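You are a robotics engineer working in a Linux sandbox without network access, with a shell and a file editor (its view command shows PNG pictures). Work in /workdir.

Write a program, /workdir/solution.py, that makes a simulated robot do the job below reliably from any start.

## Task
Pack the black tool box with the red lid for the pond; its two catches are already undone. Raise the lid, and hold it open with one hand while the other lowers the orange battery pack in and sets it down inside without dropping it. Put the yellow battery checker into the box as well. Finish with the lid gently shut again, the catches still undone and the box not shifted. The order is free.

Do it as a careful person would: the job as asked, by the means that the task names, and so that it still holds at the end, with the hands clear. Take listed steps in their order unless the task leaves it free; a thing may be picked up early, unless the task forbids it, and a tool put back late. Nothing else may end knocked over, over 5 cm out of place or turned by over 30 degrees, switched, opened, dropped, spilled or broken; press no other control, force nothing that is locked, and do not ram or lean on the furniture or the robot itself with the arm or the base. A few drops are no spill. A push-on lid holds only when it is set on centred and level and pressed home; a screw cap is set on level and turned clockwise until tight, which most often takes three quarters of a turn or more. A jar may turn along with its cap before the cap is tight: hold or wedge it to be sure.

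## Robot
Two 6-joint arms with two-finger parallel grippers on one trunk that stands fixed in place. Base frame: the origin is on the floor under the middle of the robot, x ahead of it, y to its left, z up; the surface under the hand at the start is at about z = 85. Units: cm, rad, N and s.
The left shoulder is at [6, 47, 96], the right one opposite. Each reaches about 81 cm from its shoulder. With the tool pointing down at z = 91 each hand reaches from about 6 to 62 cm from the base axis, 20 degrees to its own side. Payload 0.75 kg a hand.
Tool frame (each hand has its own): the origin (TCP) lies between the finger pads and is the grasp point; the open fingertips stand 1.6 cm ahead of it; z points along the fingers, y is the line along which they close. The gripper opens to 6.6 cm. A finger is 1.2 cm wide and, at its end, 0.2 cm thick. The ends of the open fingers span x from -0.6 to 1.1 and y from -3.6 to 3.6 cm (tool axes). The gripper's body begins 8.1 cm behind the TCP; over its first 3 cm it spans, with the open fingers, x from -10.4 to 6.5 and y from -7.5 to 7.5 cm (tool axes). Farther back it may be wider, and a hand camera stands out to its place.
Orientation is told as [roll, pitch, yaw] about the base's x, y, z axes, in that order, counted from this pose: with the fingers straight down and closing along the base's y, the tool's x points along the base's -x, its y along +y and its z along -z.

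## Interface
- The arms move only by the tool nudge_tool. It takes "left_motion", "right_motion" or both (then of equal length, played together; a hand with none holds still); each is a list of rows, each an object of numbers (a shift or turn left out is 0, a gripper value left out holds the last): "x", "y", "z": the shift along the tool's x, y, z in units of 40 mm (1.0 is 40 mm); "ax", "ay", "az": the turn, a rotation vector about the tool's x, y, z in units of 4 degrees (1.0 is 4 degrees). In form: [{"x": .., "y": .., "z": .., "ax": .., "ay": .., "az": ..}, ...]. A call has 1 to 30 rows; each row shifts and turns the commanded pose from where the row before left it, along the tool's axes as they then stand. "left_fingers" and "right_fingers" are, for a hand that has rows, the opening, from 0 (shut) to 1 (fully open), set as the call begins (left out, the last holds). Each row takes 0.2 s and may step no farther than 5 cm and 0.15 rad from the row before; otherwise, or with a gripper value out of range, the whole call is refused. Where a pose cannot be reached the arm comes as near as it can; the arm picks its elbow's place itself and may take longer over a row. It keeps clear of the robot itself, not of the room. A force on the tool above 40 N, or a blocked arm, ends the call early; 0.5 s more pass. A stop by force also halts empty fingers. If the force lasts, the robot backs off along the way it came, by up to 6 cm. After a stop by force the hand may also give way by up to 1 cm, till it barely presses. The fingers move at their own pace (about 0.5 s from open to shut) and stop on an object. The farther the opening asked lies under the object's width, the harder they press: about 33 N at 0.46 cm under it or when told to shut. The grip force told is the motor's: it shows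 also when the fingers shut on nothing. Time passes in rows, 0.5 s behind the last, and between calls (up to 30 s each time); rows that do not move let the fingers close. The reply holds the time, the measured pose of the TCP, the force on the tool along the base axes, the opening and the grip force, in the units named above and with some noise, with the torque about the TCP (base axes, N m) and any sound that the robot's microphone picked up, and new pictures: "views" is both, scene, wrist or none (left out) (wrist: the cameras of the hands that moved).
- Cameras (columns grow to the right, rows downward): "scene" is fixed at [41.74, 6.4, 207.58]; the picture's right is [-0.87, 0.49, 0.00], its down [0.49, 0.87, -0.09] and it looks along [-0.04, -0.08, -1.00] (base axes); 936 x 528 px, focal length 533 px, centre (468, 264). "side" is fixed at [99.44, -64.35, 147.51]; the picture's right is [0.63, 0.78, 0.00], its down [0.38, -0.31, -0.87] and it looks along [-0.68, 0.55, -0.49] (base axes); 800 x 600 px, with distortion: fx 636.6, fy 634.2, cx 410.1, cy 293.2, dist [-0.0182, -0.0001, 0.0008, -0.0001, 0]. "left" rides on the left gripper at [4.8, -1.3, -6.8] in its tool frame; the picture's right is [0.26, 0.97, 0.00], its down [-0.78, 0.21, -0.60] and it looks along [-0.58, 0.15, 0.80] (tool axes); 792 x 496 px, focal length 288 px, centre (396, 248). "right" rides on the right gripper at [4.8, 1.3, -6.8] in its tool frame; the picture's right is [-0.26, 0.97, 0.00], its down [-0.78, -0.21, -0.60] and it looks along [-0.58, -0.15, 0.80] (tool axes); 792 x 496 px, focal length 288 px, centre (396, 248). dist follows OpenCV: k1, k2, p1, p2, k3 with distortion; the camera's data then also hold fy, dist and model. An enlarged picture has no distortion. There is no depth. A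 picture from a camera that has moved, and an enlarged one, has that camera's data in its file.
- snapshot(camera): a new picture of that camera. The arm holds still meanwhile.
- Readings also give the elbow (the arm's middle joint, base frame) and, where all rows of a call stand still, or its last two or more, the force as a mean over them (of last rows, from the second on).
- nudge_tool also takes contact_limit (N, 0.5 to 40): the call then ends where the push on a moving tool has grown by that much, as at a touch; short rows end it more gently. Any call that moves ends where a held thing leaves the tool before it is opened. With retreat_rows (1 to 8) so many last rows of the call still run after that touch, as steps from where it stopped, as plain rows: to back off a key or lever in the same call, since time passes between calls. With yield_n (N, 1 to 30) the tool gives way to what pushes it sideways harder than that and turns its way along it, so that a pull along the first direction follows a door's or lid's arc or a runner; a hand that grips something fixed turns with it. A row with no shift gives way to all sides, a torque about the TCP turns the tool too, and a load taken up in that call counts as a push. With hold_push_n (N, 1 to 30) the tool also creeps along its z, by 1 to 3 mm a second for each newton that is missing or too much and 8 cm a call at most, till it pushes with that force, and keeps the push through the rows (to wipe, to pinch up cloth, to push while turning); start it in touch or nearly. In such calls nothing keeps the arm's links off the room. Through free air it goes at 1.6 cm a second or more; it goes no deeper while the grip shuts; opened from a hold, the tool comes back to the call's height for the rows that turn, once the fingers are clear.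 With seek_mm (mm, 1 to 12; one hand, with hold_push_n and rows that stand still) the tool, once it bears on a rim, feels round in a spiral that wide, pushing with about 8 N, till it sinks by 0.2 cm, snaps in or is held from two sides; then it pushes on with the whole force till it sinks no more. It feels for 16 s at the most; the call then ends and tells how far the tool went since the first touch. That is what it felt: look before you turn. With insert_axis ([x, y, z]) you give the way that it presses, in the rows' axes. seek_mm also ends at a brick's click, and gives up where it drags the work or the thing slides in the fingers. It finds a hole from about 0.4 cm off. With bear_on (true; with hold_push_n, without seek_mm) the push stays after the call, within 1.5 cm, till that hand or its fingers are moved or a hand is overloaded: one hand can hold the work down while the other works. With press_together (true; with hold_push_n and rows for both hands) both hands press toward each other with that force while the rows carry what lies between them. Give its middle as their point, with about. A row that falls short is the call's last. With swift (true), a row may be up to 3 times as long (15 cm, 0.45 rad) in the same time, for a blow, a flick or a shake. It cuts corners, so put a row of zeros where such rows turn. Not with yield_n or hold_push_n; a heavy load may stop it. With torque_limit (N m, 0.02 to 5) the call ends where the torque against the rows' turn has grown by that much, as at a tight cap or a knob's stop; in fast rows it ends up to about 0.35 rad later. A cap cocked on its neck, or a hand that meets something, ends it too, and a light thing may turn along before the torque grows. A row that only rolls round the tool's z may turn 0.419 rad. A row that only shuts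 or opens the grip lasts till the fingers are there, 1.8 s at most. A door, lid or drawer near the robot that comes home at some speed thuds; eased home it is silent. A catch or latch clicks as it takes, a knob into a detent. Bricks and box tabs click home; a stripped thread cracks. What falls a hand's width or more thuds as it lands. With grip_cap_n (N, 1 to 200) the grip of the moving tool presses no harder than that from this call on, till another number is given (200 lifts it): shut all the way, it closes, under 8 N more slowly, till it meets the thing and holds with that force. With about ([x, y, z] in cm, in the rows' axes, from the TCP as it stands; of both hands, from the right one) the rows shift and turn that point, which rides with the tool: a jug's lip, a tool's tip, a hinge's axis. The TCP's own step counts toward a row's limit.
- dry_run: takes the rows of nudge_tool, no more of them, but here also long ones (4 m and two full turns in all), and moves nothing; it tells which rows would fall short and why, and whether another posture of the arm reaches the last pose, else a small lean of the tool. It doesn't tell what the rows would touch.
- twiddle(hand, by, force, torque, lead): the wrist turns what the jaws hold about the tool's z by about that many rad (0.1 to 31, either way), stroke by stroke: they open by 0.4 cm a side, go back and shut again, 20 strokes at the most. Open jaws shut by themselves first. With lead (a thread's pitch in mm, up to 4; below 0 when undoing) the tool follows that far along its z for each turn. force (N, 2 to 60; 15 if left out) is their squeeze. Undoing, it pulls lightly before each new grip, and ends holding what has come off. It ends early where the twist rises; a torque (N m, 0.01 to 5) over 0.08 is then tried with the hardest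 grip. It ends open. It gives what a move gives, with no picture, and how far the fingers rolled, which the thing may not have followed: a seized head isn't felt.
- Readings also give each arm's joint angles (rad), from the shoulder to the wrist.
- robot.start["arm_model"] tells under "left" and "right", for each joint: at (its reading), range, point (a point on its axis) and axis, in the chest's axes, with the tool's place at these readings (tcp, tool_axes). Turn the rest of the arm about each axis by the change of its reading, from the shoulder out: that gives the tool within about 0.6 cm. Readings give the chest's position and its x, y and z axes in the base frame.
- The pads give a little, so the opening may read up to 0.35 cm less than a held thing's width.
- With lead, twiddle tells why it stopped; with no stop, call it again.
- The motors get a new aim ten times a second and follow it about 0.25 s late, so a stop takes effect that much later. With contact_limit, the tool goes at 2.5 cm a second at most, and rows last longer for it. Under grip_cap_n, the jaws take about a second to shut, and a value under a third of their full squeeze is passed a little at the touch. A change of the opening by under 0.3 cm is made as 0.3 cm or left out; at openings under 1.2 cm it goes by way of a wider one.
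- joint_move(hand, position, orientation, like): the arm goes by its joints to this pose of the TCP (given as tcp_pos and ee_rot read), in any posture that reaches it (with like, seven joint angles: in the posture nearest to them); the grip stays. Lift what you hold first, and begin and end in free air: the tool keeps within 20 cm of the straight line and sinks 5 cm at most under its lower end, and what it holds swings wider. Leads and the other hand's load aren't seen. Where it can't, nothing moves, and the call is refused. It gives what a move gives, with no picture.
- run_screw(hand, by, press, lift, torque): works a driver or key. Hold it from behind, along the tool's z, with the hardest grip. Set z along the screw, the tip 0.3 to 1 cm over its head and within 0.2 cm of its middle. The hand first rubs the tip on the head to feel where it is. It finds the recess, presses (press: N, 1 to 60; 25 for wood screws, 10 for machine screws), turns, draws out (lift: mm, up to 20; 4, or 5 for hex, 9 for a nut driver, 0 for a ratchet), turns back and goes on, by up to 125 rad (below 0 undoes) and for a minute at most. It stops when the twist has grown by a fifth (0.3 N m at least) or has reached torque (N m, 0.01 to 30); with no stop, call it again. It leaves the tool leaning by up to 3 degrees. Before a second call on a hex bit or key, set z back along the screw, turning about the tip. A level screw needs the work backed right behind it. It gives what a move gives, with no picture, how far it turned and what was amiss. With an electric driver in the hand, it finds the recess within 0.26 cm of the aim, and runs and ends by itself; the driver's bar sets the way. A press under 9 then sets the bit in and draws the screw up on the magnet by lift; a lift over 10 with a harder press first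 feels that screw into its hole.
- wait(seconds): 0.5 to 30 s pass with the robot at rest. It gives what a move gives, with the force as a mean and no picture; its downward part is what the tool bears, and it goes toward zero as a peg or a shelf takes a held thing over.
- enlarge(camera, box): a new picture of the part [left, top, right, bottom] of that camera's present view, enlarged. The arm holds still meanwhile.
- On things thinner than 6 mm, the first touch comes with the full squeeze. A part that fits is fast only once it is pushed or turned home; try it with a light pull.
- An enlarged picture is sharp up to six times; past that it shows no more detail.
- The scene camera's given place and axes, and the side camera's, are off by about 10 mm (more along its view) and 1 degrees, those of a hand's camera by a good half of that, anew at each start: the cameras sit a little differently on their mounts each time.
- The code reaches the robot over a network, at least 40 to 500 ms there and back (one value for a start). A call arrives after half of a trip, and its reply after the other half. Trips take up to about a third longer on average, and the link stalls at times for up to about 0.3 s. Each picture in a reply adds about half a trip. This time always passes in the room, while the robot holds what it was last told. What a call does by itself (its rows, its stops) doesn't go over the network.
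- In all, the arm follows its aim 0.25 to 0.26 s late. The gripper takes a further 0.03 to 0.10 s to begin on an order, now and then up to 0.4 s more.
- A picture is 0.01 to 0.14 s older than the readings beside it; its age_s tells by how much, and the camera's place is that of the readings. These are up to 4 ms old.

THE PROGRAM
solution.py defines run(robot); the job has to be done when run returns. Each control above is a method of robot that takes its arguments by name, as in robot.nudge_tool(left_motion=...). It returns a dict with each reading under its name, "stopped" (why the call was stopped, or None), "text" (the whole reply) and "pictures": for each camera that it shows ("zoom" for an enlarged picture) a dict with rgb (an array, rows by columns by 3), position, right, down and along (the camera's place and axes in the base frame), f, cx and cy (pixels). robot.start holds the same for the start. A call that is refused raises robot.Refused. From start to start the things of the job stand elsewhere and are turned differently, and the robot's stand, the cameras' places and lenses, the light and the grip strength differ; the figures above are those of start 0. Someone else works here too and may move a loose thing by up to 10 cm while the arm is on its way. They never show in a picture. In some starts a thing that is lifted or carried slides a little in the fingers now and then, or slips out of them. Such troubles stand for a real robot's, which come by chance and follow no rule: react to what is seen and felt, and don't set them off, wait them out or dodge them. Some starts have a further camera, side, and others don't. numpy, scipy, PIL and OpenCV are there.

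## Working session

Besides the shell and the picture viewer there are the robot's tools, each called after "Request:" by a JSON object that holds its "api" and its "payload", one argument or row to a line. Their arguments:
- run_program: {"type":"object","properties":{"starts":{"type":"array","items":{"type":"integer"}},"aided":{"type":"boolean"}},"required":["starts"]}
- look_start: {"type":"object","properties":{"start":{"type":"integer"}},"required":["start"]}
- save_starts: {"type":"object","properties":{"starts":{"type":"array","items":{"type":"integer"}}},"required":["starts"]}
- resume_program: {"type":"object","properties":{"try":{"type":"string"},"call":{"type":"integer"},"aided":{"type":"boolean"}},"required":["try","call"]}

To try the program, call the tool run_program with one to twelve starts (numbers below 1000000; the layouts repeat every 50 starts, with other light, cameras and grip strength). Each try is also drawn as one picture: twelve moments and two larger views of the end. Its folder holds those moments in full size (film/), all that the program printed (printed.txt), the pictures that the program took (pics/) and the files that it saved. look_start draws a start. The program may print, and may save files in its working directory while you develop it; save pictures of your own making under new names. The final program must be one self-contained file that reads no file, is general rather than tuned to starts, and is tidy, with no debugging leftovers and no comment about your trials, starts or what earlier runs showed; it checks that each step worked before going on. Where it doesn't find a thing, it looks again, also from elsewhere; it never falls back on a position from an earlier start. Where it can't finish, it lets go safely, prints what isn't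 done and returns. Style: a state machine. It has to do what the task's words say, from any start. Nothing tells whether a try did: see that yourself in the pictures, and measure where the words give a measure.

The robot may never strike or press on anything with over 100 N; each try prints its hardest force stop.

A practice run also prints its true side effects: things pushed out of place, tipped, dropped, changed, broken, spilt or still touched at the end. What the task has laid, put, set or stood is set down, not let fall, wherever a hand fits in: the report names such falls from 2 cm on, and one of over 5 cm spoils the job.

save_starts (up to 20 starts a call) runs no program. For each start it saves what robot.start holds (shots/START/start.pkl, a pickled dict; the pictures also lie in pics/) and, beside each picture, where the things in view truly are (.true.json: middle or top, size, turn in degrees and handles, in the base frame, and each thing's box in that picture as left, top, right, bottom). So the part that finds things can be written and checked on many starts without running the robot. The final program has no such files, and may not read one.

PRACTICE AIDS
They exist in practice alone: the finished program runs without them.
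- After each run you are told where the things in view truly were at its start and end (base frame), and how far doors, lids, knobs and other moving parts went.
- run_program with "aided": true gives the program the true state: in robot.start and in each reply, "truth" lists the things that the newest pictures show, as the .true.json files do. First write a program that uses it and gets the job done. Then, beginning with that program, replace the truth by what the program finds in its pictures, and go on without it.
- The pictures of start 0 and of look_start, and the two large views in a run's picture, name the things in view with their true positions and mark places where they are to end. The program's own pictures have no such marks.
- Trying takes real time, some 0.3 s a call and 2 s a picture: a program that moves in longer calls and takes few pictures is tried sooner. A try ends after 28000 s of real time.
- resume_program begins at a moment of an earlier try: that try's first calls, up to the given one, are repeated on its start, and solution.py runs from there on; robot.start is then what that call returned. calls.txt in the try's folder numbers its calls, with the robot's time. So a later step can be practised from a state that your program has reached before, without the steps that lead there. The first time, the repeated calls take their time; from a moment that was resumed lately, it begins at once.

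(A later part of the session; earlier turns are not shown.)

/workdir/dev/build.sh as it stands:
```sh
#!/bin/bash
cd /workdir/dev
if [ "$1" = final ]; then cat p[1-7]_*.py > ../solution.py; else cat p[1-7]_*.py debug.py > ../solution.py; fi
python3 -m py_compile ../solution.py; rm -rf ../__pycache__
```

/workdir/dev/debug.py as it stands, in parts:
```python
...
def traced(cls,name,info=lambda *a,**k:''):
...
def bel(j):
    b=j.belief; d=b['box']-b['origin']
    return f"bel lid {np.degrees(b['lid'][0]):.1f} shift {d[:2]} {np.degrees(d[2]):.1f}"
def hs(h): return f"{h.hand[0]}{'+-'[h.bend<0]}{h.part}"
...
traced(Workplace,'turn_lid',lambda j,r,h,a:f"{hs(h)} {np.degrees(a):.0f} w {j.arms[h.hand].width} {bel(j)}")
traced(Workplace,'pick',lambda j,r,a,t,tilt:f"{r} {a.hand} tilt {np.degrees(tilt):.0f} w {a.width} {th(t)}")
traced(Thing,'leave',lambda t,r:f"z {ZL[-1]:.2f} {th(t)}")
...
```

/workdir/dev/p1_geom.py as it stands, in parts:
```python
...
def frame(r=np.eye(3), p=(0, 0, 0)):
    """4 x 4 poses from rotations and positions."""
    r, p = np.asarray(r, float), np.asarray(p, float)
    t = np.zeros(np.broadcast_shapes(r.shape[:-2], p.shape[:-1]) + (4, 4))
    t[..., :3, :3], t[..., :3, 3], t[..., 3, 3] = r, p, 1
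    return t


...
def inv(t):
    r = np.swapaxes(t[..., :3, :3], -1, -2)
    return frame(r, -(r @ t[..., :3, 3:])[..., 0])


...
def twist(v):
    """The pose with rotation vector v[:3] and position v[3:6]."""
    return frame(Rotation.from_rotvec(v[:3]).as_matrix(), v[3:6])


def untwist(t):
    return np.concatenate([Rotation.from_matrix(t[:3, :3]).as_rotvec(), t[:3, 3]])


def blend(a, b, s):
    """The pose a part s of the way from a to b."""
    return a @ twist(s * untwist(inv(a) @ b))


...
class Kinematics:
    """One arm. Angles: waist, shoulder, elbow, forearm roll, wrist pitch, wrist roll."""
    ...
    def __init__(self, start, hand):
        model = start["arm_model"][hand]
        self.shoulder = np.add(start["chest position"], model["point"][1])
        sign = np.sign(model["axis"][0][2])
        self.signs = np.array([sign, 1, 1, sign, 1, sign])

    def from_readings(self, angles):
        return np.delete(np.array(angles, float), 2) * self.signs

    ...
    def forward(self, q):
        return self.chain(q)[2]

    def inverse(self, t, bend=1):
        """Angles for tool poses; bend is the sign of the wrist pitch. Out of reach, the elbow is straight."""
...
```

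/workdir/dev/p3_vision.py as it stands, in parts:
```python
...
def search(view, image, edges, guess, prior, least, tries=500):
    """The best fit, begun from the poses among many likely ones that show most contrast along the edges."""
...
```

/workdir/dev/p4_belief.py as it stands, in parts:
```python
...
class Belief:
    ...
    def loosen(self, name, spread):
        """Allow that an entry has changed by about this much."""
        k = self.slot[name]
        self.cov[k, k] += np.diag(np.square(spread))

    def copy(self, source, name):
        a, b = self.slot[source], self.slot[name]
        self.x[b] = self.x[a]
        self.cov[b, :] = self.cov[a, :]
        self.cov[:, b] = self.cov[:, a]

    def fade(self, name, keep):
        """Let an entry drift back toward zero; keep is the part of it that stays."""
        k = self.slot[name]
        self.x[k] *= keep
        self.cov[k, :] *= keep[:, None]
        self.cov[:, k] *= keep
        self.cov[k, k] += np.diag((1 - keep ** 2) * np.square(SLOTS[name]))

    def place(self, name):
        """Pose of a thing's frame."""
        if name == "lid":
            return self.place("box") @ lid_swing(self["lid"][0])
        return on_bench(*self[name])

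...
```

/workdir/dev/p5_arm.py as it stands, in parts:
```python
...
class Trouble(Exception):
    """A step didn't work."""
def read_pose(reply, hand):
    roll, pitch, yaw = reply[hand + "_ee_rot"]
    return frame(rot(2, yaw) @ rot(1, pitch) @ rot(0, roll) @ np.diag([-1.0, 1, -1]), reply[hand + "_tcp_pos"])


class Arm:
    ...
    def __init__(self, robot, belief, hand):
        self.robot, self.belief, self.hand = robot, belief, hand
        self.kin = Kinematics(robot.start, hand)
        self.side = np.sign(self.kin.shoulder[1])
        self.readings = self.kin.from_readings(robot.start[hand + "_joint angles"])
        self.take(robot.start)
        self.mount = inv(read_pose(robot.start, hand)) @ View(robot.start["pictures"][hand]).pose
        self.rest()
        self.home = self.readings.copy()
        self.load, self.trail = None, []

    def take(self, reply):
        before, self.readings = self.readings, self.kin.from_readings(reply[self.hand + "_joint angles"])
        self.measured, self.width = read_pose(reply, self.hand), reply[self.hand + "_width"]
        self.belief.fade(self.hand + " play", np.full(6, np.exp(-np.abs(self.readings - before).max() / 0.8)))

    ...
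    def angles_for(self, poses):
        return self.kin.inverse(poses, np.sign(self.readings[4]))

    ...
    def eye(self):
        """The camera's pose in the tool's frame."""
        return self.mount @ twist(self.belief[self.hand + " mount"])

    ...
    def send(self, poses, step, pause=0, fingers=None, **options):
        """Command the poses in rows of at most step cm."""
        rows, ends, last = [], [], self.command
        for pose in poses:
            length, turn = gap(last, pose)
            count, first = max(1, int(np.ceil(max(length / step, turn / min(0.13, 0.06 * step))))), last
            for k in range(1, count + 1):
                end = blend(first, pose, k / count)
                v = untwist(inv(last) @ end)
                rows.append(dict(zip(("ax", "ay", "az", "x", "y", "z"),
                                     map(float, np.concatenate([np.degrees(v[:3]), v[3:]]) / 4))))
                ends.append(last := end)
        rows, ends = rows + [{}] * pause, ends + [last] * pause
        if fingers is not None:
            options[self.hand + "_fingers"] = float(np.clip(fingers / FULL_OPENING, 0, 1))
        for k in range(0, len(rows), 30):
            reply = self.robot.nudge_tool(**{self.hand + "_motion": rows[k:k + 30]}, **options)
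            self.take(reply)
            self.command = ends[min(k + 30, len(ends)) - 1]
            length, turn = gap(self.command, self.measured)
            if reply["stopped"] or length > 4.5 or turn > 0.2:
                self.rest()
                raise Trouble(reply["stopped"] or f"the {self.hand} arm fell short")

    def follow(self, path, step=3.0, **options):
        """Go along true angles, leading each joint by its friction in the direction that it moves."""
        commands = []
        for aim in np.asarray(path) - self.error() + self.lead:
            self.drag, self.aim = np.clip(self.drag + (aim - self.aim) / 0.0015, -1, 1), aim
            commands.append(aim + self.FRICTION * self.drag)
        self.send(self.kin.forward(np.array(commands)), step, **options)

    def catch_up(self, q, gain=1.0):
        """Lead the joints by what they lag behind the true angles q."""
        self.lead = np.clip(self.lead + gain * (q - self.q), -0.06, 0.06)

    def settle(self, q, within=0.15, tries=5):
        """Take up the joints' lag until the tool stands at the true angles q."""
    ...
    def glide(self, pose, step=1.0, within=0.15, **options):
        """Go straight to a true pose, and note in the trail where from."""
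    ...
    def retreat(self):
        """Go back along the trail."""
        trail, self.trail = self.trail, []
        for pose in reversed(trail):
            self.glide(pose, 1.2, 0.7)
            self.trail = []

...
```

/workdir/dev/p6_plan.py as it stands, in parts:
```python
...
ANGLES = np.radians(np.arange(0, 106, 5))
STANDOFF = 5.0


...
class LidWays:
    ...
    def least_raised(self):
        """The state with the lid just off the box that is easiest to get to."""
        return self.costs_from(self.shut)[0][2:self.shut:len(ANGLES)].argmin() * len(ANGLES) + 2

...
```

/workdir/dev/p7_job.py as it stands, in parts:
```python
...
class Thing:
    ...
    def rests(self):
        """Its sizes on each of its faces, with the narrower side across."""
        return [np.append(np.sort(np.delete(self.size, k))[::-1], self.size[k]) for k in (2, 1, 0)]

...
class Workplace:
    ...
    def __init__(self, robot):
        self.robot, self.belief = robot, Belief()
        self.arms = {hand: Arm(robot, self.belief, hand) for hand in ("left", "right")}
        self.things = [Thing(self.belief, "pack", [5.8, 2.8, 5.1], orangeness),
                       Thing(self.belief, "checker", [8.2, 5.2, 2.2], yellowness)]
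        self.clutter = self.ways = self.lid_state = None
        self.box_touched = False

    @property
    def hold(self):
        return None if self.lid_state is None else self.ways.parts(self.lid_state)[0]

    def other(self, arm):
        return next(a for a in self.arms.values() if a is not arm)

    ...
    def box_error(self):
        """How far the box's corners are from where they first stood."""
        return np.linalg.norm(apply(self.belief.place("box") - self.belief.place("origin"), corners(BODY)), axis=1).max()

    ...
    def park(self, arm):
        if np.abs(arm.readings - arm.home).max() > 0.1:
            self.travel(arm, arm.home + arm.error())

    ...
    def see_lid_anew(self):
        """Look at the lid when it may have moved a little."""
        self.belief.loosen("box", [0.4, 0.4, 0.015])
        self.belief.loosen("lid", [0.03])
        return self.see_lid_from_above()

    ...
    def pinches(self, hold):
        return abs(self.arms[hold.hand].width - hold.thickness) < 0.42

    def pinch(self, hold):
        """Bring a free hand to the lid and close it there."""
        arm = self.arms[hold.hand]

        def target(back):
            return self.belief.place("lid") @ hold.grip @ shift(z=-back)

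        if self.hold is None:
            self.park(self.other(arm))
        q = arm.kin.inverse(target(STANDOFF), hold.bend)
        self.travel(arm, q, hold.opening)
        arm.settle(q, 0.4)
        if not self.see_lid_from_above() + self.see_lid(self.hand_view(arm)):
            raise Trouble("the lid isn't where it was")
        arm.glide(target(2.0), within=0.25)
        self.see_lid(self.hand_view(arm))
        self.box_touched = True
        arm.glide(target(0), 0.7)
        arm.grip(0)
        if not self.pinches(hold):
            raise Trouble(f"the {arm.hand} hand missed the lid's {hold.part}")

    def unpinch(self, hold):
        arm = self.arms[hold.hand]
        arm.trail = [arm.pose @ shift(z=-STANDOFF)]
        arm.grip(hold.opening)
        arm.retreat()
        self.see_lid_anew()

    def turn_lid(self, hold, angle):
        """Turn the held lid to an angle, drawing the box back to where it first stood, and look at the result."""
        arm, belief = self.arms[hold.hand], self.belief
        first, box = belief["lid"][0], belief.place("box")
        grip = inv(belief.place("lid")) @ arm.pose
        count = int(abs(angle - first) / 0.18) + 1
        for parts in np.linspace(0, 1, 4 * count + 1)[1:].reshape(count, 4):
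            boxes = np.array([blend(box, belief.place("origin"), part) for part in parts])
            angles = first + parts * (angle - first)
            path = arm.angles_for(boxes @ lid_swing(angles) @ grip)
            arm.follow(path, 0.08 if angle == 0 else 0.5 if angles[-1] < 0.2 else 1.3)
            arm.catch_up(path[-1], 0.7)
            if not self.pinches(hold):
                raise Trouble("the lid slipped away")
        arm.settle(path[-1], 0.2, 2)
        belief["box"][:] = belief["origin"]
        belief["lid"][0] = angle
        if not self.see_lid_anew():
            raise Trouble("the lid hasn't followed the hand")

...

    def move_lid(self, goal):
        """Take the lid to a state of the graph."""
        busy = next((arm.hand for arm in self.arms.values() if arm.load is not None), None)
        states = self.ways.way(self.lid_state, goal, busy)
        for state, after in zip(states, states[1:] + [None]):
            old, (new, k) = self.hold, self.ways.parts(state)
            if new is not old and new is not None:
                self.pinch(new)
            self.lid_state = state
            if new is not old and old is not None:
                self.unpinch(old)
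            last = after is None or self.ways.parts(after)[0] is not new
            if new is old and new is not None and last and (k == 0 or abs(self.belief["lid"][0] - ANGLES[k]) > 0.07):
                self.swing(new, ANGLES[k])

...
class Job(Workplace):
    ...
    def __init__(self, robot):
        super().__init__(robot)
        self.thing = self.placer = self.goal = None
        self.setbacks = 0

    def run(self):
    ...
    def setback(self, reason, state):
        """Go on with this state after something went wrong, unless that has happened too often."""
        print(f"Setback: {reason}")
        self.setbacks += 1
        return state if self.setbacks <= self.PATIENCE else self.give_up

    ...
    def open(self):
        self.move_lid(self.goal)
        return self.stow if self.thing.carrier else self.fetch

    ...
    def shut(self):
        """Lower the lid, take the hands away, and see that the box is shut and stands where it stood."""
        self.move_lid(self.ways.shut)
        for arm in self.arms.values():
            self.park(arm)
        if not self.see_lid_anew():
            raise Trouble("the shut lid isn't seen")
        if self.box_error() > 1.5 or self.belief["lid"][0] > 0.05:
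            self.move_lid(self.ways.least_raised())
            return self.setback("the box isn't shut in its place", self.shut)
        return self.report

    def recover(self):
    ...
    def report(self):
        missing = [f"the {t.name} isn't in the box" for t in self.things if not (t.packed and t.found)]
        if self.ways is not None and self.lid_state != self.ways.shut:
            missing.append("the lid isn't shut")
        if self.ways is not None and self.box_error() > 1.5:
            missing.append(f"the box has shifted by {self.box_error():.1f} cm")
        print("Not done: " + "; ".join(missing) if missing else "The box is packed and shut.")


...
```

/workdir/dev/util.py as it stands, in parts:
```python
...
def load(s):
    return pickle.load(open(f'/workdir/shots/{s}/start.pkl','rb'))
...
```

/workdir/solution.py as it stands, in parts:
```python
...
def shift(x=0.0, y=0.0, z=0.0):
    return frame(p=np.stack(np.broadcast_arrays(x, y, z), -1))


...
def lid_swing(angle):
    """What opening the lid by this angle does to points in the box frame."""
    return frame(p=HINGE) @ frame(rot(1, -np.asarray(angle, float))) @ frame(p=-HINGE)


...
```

```bash
cd /workdir/dev; cat > exp3.py <<'EOF'

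def run(robot):
    np.set_printoptions(suppress=True,precision=2,linewidth=170)
    r=robot.snapshot(camera='scene')
    def lid(r): return [t for t in r['truth'] if t['name']=='tool box lid'][0]
    def now(): return lid(robot.snapshot(camera='scene'))['now']
    L=lid(r); piv=np.array(L['pivot']); ax=np.array(L['axis'],float)
    hand='left'
    robot.start=dict(robot.wait(seconds=.5),**{k:v for k,v in START.items()})
    kin=Kinematics(robot.start,hand)
    def go(poses):
        nonlocal C,R
        rows=[]; heard=''
        for p in poses:
            v=untwist(inv(C)@p); C=p
            rows.append(dict(zip(("ax","ay","az","x","y","z"),map(float,np.concatenate([np.degrees(v[:3]),v[3:]])/4))))
        for k in range(0,len(rows),30):
            R=robot.nudge_tool(left_motion=rows[k:k+30]); heard+='T' if 'heard' in R['text'] else '.'
        return heard
    R=robot.start; C=C0=read_pose(R,hand); bend=np.sign(kin.from_readings(R[hand+'_joint angles'])[4])
    def at(deg): return frame(p=piv)@twist(np.r_[ax*np.radians(deg),0,0,0])@frame(p=-piv)@C0
    rng=np.random.default_rng(0)
    def arc(a,b,v): return go([at(x) for x in np.linspace(a,b,int(abs(a-b)/v/.2)+2)[1:]])
    arc(0,7,8); print('up',now()); arc(7,-1,8); print('down',now())
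    for k in range(14):
        arc(-1-.25*k,-1.25-.25*k,2); print(np.degrees(kin.from_readings(R[hand+'_joint angles'])),R['left_tcp_pos'])
    print(now()); arc(-4.5,7,8)
    for v in (2,1):
        out=[]
        for k in range(12):
            e=rng.uniform(-2,-1); arc(7,e,6)
            if k<2: print('from',now())
            q=kin.inverse(C,bend); way=at(e-7)[:3,3]-C[:3,3]
            J=np.array([untwist(inv(C)@kin.forward(q+d)) for d in 1e-4*np.eye(6)]).T/1e-4
            A=np.vstack([J[3:],2*J[:3],np.diag([4,200,15,1,1,1])])
            dq=np.linalg.lstsq(A,np.r_[C[:3,:3].T@way,np.zeros(9)],rcond=None)[0]
            if k==0: print('dq',np.degrees(dq),way,kin.forward(q+dq)[:3,3]-C[:3,3])
            out.append(go(kin.forward(q+np.linspace(0,1,int(7/v/.2)+1)[1:,None]*dq)))
            if k<3: print('to',now())
            go([blend(C,at(7),s) for s in np.linspace(0,1,8)[1:]])
        print(v,out)
EOF
python3 - <<'EOF'
import pickle
s=pickle.load(open('/workdir/shots/2/start.pkl','rb'))
open('/workdir/dev/exp3.py','a').write('\nSTART='+repr({'arm_model':s['arm_model'],'chest position':s['chest position']})+'\n')
EOF
cat p1_geom.py p2_shapes.py p3_vision.py p4_belief.py p5_arm.py exp3.py > ../solution.py; sed -i 's/robot.start=dict(/ST=dict(/; s/Kinematics(robot.start,hand)/Kinematics(ST,hand)/; s/R=robot.start; C/R=ST; C/' ../solution.py exp3.py; tail -c 600 ../solution.py
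```

```text
33, 3.05433], [-1.8326, 2.19911], [-3.05433, 3.05433]], 'point': [[6.0, -47.0, -4.81], [6.0, -47.0, 0.0], [6.0, -47.0, 0.0], [1.75, -47.0, 30.29], [20.72, -47.0, 36.61], [30.21, -47.0, 39.77], [30.12, -46.98, 29.29]], 'axis': [[0.0, 0.0, 1.0], [-0.0002, 1.0, 0.0], [0.0, 0.0, 0.0], [-0.0002, 1.0, 0.0], [0.9488, 0.0002, 0.316], [-0.0007, 1.0, 0.0015], [-0.0087, 0.0015, -1.0]], 'slides': [False, False, False, False, False, False, False], 'tcp': [30.04, -46.97, 19.79], 'tool_axes': [[-1.0, -0.0032, 0.0079], [-0.0032, 1.0, 0.0015], [-0.0079, 0.0015, -1.0]]}}, 'chest position': [0.01, 0.01, 95.99]}
```

Request:
{"api": "resume_program", "payload": {
  "try": "011_start2",
  "call": 190,
  "aided": true
}}

```text
start 2: the program ran to its end; ended at 596 s after 116 calls; force stops 0; side effects: none; picture: runs/015_start2/film.png
truly, at the start (base frame, cm): tool box lid middle [43.0, -7.8, 101.7], turned to -0.0 degrees (shut 0.0, open 105.0); radio battery pack middle [42.4, -43.0, 87.5], turned 57.0 degrees; tool box middle [42.8, -7.8, 91.1], turned -91.0 degrees; battery checker middle [39.5, 34.1, 86.5], turned -117.0 degrees; vice jaw middle [23.0, -72.0, 92.0], slid to 0.0 (shut 0.0, open 8.0); right tool box catch middle [30.3, -18.8, 93.7], turned to 100.0 degrees (shut 0.0, open 100.0); hull end cap middle [53.5, 50.0, 85.8], turned -90.0 degrees; vice screw bar middle [15.5, -72.0, 89.6], turned to 0.0 degrees (shut 0.0, open 200.0); deck hatch plate middle [55.0, -46.0, 85.3], turned -90.0 degrees; brass nut middle [55.2, -59.6, 86.6], turned 2.0 degrees; rudder push rod middle [64.6, 38.4, 95.9], slid to -0.0 (shut 0.0, open 0.7); steel parts dish middle [55.0, -63.0, 87.1], turned -90.0 degrees; brass nut middle [57.2,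 -60.0, 86.6], turned -90.0 degrees; port drive shaft middle [65.2, 44.6, 92.8], turned to -0.0 degrees (shut 0.0, open 360.0); brass nut middle [58.4, -61.8, 86.6], turned -67.0 degrees; rudder servo wheel middle [60.8, 24.3, 95.4], turned to 0.0 degrees (shut 0.0, open 45.0)
truly, at the end (base frame, cm): tool box lid middle [44.0, -8.6, 101.7], turned to -0.0 degrees (shut 0.0, open 105.0); tool box middle [43.8, -8.6, 91.1], turned -90.0 degrees; left tool box catch middle [31.4, 2.6, 93.7], turned to 100.0 degrees (shut 0.0, open 100.0); right tool box catch middle [31.4, -19.8, 93.7], turned to 100.0 degrees (shut 0.0, open 100.0); vice jaw middle [23.0, -72.0, 92.0], slid to 0.0 (shut 0.0, open 8.0); small steel hex key middle [60.9, 6.7, 86.6], turned -54.0 degrees; tiny steel hex key middle [62.8, 3.9, 85.7], turned -54.0 degrees; medium steel hex key middle [61.3, 6.6, 86.7], turned -54.0 degrees; hex key holder middle [62.8, 6.1, 85.7], turned -54.0 degrees; large steel hex key middle [61.8, 6.4, 86.5], turned -54.0 degrees; tray power lead middle [56.2, 20.5, 92.1], turned to 0.0 degrees (shut 0.0, open -25.0); thin hex key middle [62.2, 12.3, 85.1], turned -90.0 degrees; long ball-end hex key middle [66.7, -0.2, 85.3], turned -90.0 degrees; vice screw bar middle [15.5, -72.0, 89.6], turned to 0.0 degrees (shut 0.0, open 200.0); deck hatch plate middle [55.0, -46.0, 85.3], turned -90.0 degrees; brass nut middle [55.2, -59.6, 86.6], turned 2.0 degrees
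truly, parts that move: tool box lid turns from 0 (shut) to 105 (open) degrees: -0 at the start, -0 to 10.5 on the way, -0 at the end; vice jaw slides from 0 (shut) to 80 (open) mm: 0 at the start, 0 to 0 on the way, 0 at the end; right tool box catch turns from 0 (shut) to 100 (open) degrees: 100 at the start, 100 to 100 on the way, 100 at the end; vice screw bar turns from 0 (shut) to 200 (open) degrees: 0 at the start, 0 to 0 on the way, 0 at the end; rudder push rod slides from 0 (shut) to 7 (open) mm: -0 at the start, -0 to -0 on the way, -0 at the end; port drive shaft turns from 0 (shut) to 360 (open) degrees: -0 at the start, -0 to -0 on the way, -0 at the end; rudder servo wheel turns from 0 (shut) to 45 (open) degrees: 0 at the start, 0 to 0 on the way, 0 at the end; left tool box catch turns from 0 (shut) to 100 (open) degrees: 100 at the start, 100 to 100 on the way, 100 at the end
up 10.5
down 8.6
[-83.48  37.01  79.01  94.71  68.01 -28.48] [30.83, -7.69, 101.27]
[-83.48  37.3   79.13  95.11  68.3  -28.88] [30.81, -7.71, 101.17]
[-83.59  37.47  79.18  95.63  68.53 -29.28] [30.78, -7.7, 101.02]
[-83.59  37.59  79.18  95.68  68.7  -29.39] [30.78, -7.67, 100.93]
[-83.59  37.87  79.18  96.03  68.93 -29.68] [30.75, -7.7, 100.79]
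[-83.59  37.99  79.3   96.2   68.98 -29.91] [30.74, -7.7, 100.74]
[-83.71  38.22  79.3   96.6   69.33 -30.31] [30.72, -7.7, 100.61]
[-83.71  38.27  79.41  96.72  69.39 -30.42] [30.72, -7.7, 100.56]
[-83.71  38.62  79.41  97.12  69.67 -30.83] [30.68, -7.72, 100.41]
[-83.71  38.62  79.7   97.57  69.67 -31.11] [30.68, -7.71, 100.38]
[-83.82  38.9   79.7   97.92  70.02 -31.4 ] [30.64, -7.71, 100.18]
[-83.82  39.02  79.81  97.98  70.02 -31.4 ] [30.64, -7.71, 100.15]
[-83.82  39.19  79.81  98.38  70.3  -31.68] [30.65, -7.71, 100.06]
[-83.82  39.48  79.81  98.49  70.42 -31.91] [30.62, -7.7, 99.86]
4.6
from 8.1
dq [ 0.15  0.    0.24 -6.6  -3.97  1.69] [-0.13  0.   -2.72] [-0.3  -0.01 -2.64]
to 1.9
from 7.5
to 1.1
to 0.9
2 ['.', '.', '.', '.', '.', '.', '.', '.', '.', '.', '.', '.']
from -0.0
dq [ 0.15  0.    0.24 -6.63 -3.94  1.71] [-0.14  0.   -2.72] [-0.31 -0.01 -2.64]
to -0.0
from -0.0
to -0.0
to -0.0
1 ['..', '..', '..', '..', '..', '..', '..', '..', '..', '..', '..', '..']
```

```bash
cd /workdir/dev; python3 - <<'EOF'
import re
s=open('p4_belief.py').read()
s=s.replace('''    def copy(self, source, name):''','''    def loosen_jointly(self, **changes):
        """Allow that some entries have changed together, by about this much either way."""
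        change = np.zeros(len(self.x))
        for name, value in changes.items():
            change[self.slot[name]] = value
        self.cov = self.cov + np.outer(change, change)

    def copy(self, source, name):''')
open('p4_belief.py','w').write(s)
s=open('p5_arm.py').read()
s=s.replace('''        self.readings = self.kin.from_readings(robot.start[hand + "_joint angles"])
        self.take''','''        self.readings, self.heard_thud = self.kin.from_readings(robot.start[hand + "_joint angles"]), False
        self.take''')
s=s.replace('''        self.belief.fade(''','''        self.heard_thud |= "thud" in reply.get("text", "")
        self.belief.fade(''')
s=s.replace("length > 4.5 or turn > 0.2","length > 7 or turn > 0.25")
open('p5_arm.py','w').write(s)
s=open('p7_job.py').read()
s=s.replace('''        self.box_touched = False
''','''        self.box_touched, self.shut_gently = False, True
''')
s=s.replace('''        """Look at the lid when it may have moved a little."""
        self.belief.loosen("box", [0.4, 0.4, 0.015])
        self.belief.loosen("lid", [0.03])
''','''        """Look at the lid when it may have moved a little, or turned in the pinch while the box slid under it."""
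        belief = self.belief
        belief.loosen("box", [0.4, 0.4, 0.015])
        belief.loosen("lid", [0.03])
        if self.hold is not None:
            ends = belief.place("box") @ lid_swing(belief["lid"][0] + np.array([-0.05, 0.05])) @ self.hold.grip
            way = ends[1, :3, 3] - ends[0, :3, 3]
            part = 0.5 / max(0.5, abs(way[2]))
            belief.loosen_jointly(box=part * np.append(-way[:2], 0), lid=part * 0.1)
''')
a=s.index('    def turn_lid('); b=s.index('    def move_lid(')
s=s[:a]+'''    def lid_path(self, hold, angle, count):
        """Poses of the tool that turn the held lid to an angle and draw the box back to where it first stood."""
        belief, parts = self.belief, np.linspace(0, 1, count + 1)[1:]
        boxes = np.array([blend(belief.place("box"), belief.place("origin"), part) for part in parts])
        swings = lid_swing(belief["lid"][0] + parts * (angle - belief["lid"][0]))
        return boxes @ swings @ inv(belief.place("lid")) @ self.arms[hold.hand].pose

    def check_lid(self, hold, angle):
        """See that the held lid has come to an angle."""
        if not self.pinches(hold):
            raise Trouble("the lid slipped away")
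        self.belief["box"][:], self.belief["lid"][:] = self.belief["origin"], angle
        if not self.see_lid_anew():
            raise Trouble("the lid hasn't followed the hand")

    def turn_lid(self, hold, angle):
        arm, first = self.arms[hold.hand], self.belief["lid"][0]
        count = int(abs(angle - first) / 0.18) + 1
        paths = arm.angles_for(self.lid_path(hold, angle, 4 * count)).reshape(count, 4, 6)
        for path, to in zip(paths, np.linspace(first, angle, count + 1)[1:]):
            if not self.pinches(hold):
                raise Trouble("the lid slipped away")
            arm.follow(path, 0.5 if to < 0.25 else 1.3)
            arm.catch_up(path[-1], 0.7)
        arm.settle(paths[-1, -1], 0.2, 2)
        self.check_lid(hold, angle)

    def ease_home(self, hold):
        """Lower the lid very slowly by the last bit, and a little beyond, so that it surely rests."""
        arm, poses = self.arms[hold.hand], self.lid_path(hold, 0, 6)
        arm.heard_thud = False
        arm.follow(arm.angles_for(np.array([*poses, shift(z=-0.8) @ poses[-1]])), 0.1 if hold.part == "lip" else 0.06)
        self.check_lid(hold, 0)

    def swing(self, hold, angle):
        """Turn the held lid to an angle in stages, with the other arm out of its way."""
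        self.park(self.other(self.arms[hold.hand]))
        first, last = self.belief["lid"][0], max(angle, AJAR)
        for to in np.linspace(first, last, int(np.ceil(abs(last - first) / 0.45 - 0.1)) + 1)[1:]:
            self.turn_lid(hold, to)
        for _ in range(2):
            if self.box_error() > (1.2 if angle else 0.7) or abs(self.belief["lid"][0] - last) > 0.06:
                self.turn_lid(hold, last)
        if angle == 0:
            self.ease_home(hold)

'''+s[b:]
s=s.replace('''        self.box_touched = True
        arm.glide(target(0), 0.7)''','''        self.box_touched, self.shut_gently = True, False
        arm.glide(target(0), 0.7)''')
s=s.replace('''        arm.retreat()
        self.see_lid_anew()
''','''        arm.retreat()
        self.see_lid_anew()
        self.shut_gently = self.lid_state == self.ways.shut and not arm.heard_thud
''')
s=s.replace('''        if self.box_error() > 1.5 or self.belief["lid"][0] > 0.05:
            self.move_lid(self.ways.least_raised())
            return self.setback("the box isn't shut in its place", self.shut)
        return self.report
''','''        if self.closings < 3 and (self.box_error() > 1.2 or self.belief["lid"][0] > 0.05 or not self.shut_gently):
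            print("The lid isn't gently shut with the box in its place; it is lifted and lowered again.")
            self.closings += 1
            self.move_lid(self.ways.least_raised())
            return self.shut
        return self.report
''')
s=s.replace('''        self.setbacks = 0
''','''        self.setbacks = self.closings = 0
''')
s=s.replace('''        if self.ways is not None and self.lid_state != self.ways.shut:
            missing.append("the lid isn't shut")
''','''        if self.ways is not None and (self.lid_state != self.ways.shut or self.belief["lid"][0] > 0.05):
            missing.append("the lid isn't shut")
        elif not self.shut_gently:
            missing.append("the lid wasn't shut gently")
''')
open('p7_job.py','w').write(s)
s=open('p6_plan.py').read()
s=s.replace("STANDOFF = 5.0\n","STANDOFF, AJAR = 5.0, 0.12\n")
open('p6_plan.py','w').write(s)
s=open('debug.py').read()
s=s.replace("traced(Workplace,'pick'","traced(Workplace,'ease_home',lambda j,r,h:f\"{hs(h)} w {j.arms[h.hand].width} {bel(j)}\")\ntraced(Workplace,'pick'")
open('debug.py','w').write(s)
EOF
./build.sh; python3 -c "
import pickle;s=pickle.load(open('/workdir/shots/2/start.pkl','rb'));print(s.keys()); print('thud' in s.get('text',''))"; python3 -m pyflakes ../solution.py 2>&1 | head
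```

```text
dict_keys(['stopped', 'text', 'time_s', 'left_tcp_pos', 'left_ee_rot', 'left_wrist_force', 'left_wrist_torque', 'left_width', 'left_grasp_force', 'left_joint angles', 'left_elbow', 'right_tcp_pos', 'right_ee_rot', 'right_wrist_force', 'right_wrist_torque', 'right_width', 'right_grasp_force', 'right_joint angles', 'right_elbow', 'chest position', 'chest axes', 'pictures', 'arm_model'])
False
python3.13: No module named pyflakes
```

```bash
cd /workdir/dev; cat > summ.py <<'EOF'
import sys,glob,re,os
for d in sorted(glob.glob('/workdir/runs/%s*'%sys.argv[1]),key=lambda d:int(d.split('start')[1])):
    if not os.path.exists(d+'/log.txt'): print(d,open(d+'/printed.txt').read()); continue
    L=open(d+'/log.txt').read().split('\n'); out=[]; ms=0; me=0
    for l in L:
        m=re.search(r'\[lid (\S+) shift \[\s*(\S+)\s+(\S+)\s*\] (\S+)\]',l)
        if m: lid,x,y,a=map(float,m.groups()); ms=max(ms,(x*x+y*y)**.5)
        b=re.search(r'bel lid (\S+)',l)
        if b and m: me=max(me,abs(float(b.group(1))-lid))
        w=l.split()
        if len(w)<2: continue
        if w[1]=='pinch' and 'RAISES' not in l: out.append(w[2])
        if w[1]=='leave': out.append('%s↓%.1f@%.0f(t%s)'%(w[4][0],float(w[3]),lid,re.search(r'tilt (\S+)',l).group(1) if 'tilt' in l else '?'))
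        if w[1]=='setback': out.append('!'+w[0]+' '+l.split('setback ')[1].split(' ->')[0])
        if w[0] in('HEARD','STOP'): out.append(' '.join(w[:2])+('' if 'thud' in l else ' '+l.strip()[8:70]))
        if w[0]=='MOVED': out.append('MV'+w[1])
        if 'Traceback' in l or 'Error' in l: out.append('CRASH '+l)
    print(d.split('/')[-1],'|',', '.join(out),'| maxshift %.1f liderr %.1f end'%(ms,me),lid,x,y,a,'badfits',sum('fit' in l and 'False' in l for l in L),L[-2],'|',open(d+'/printed.txt').read().strip().split('\n')[-1][:60])
EOF
python3 summ.py 011
```

```text
011_start2 | r+lip, l+side, p↓85.2@80(t1), r+front, c↓85.2@81(t0), l+lip | maxshift 1.1 liderr 0.8 end -0.0 0.0 -0.19 -0.6 badfits 1 calls 210 pics 60 real 550 cpu 37 | The box is packed and shut.
011_start9 | c↓102.7@-0(t1), !#65 the checker isn't where it was, l-bar, !#97 the left arm fell short, !#112 the left arm fell short, c↓85.4@74(t0), p↓85.6@75(t3), !#193 the left arm fell short, HEARD 202 | maxshift 4.2 liderr 10.5 end -0.0 -0.1 -0.1 0.0 badfits 2 calls 211 pics 58 real 478 cpu 32 | The box is packed and shut.
011_start17 | MV33, MV34, !#37 the checker isn't where it was, c↓102.7@-0(t0), l+bar, c↓85.4@77(t0), p↓85.5@77(t2) | maxshift 1.2 liderr 1.1 end -0.0 0.01 0.2 0.6 badfits 0 calls 226 pics 59 real 532 cpu 35 | The box is packed and shut.
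011_start18 | r+lip, l+side, p↓85.4@80(t1), r+side, c↓85.5@91(t0), l+side, r+lip | maxshift 0.8 liderr 1.2 end -0.0 0.1 0.0 0.0 badfits 3 calls 219 pics 62 real 617 cpu 37 | The box is packed and shut.
```

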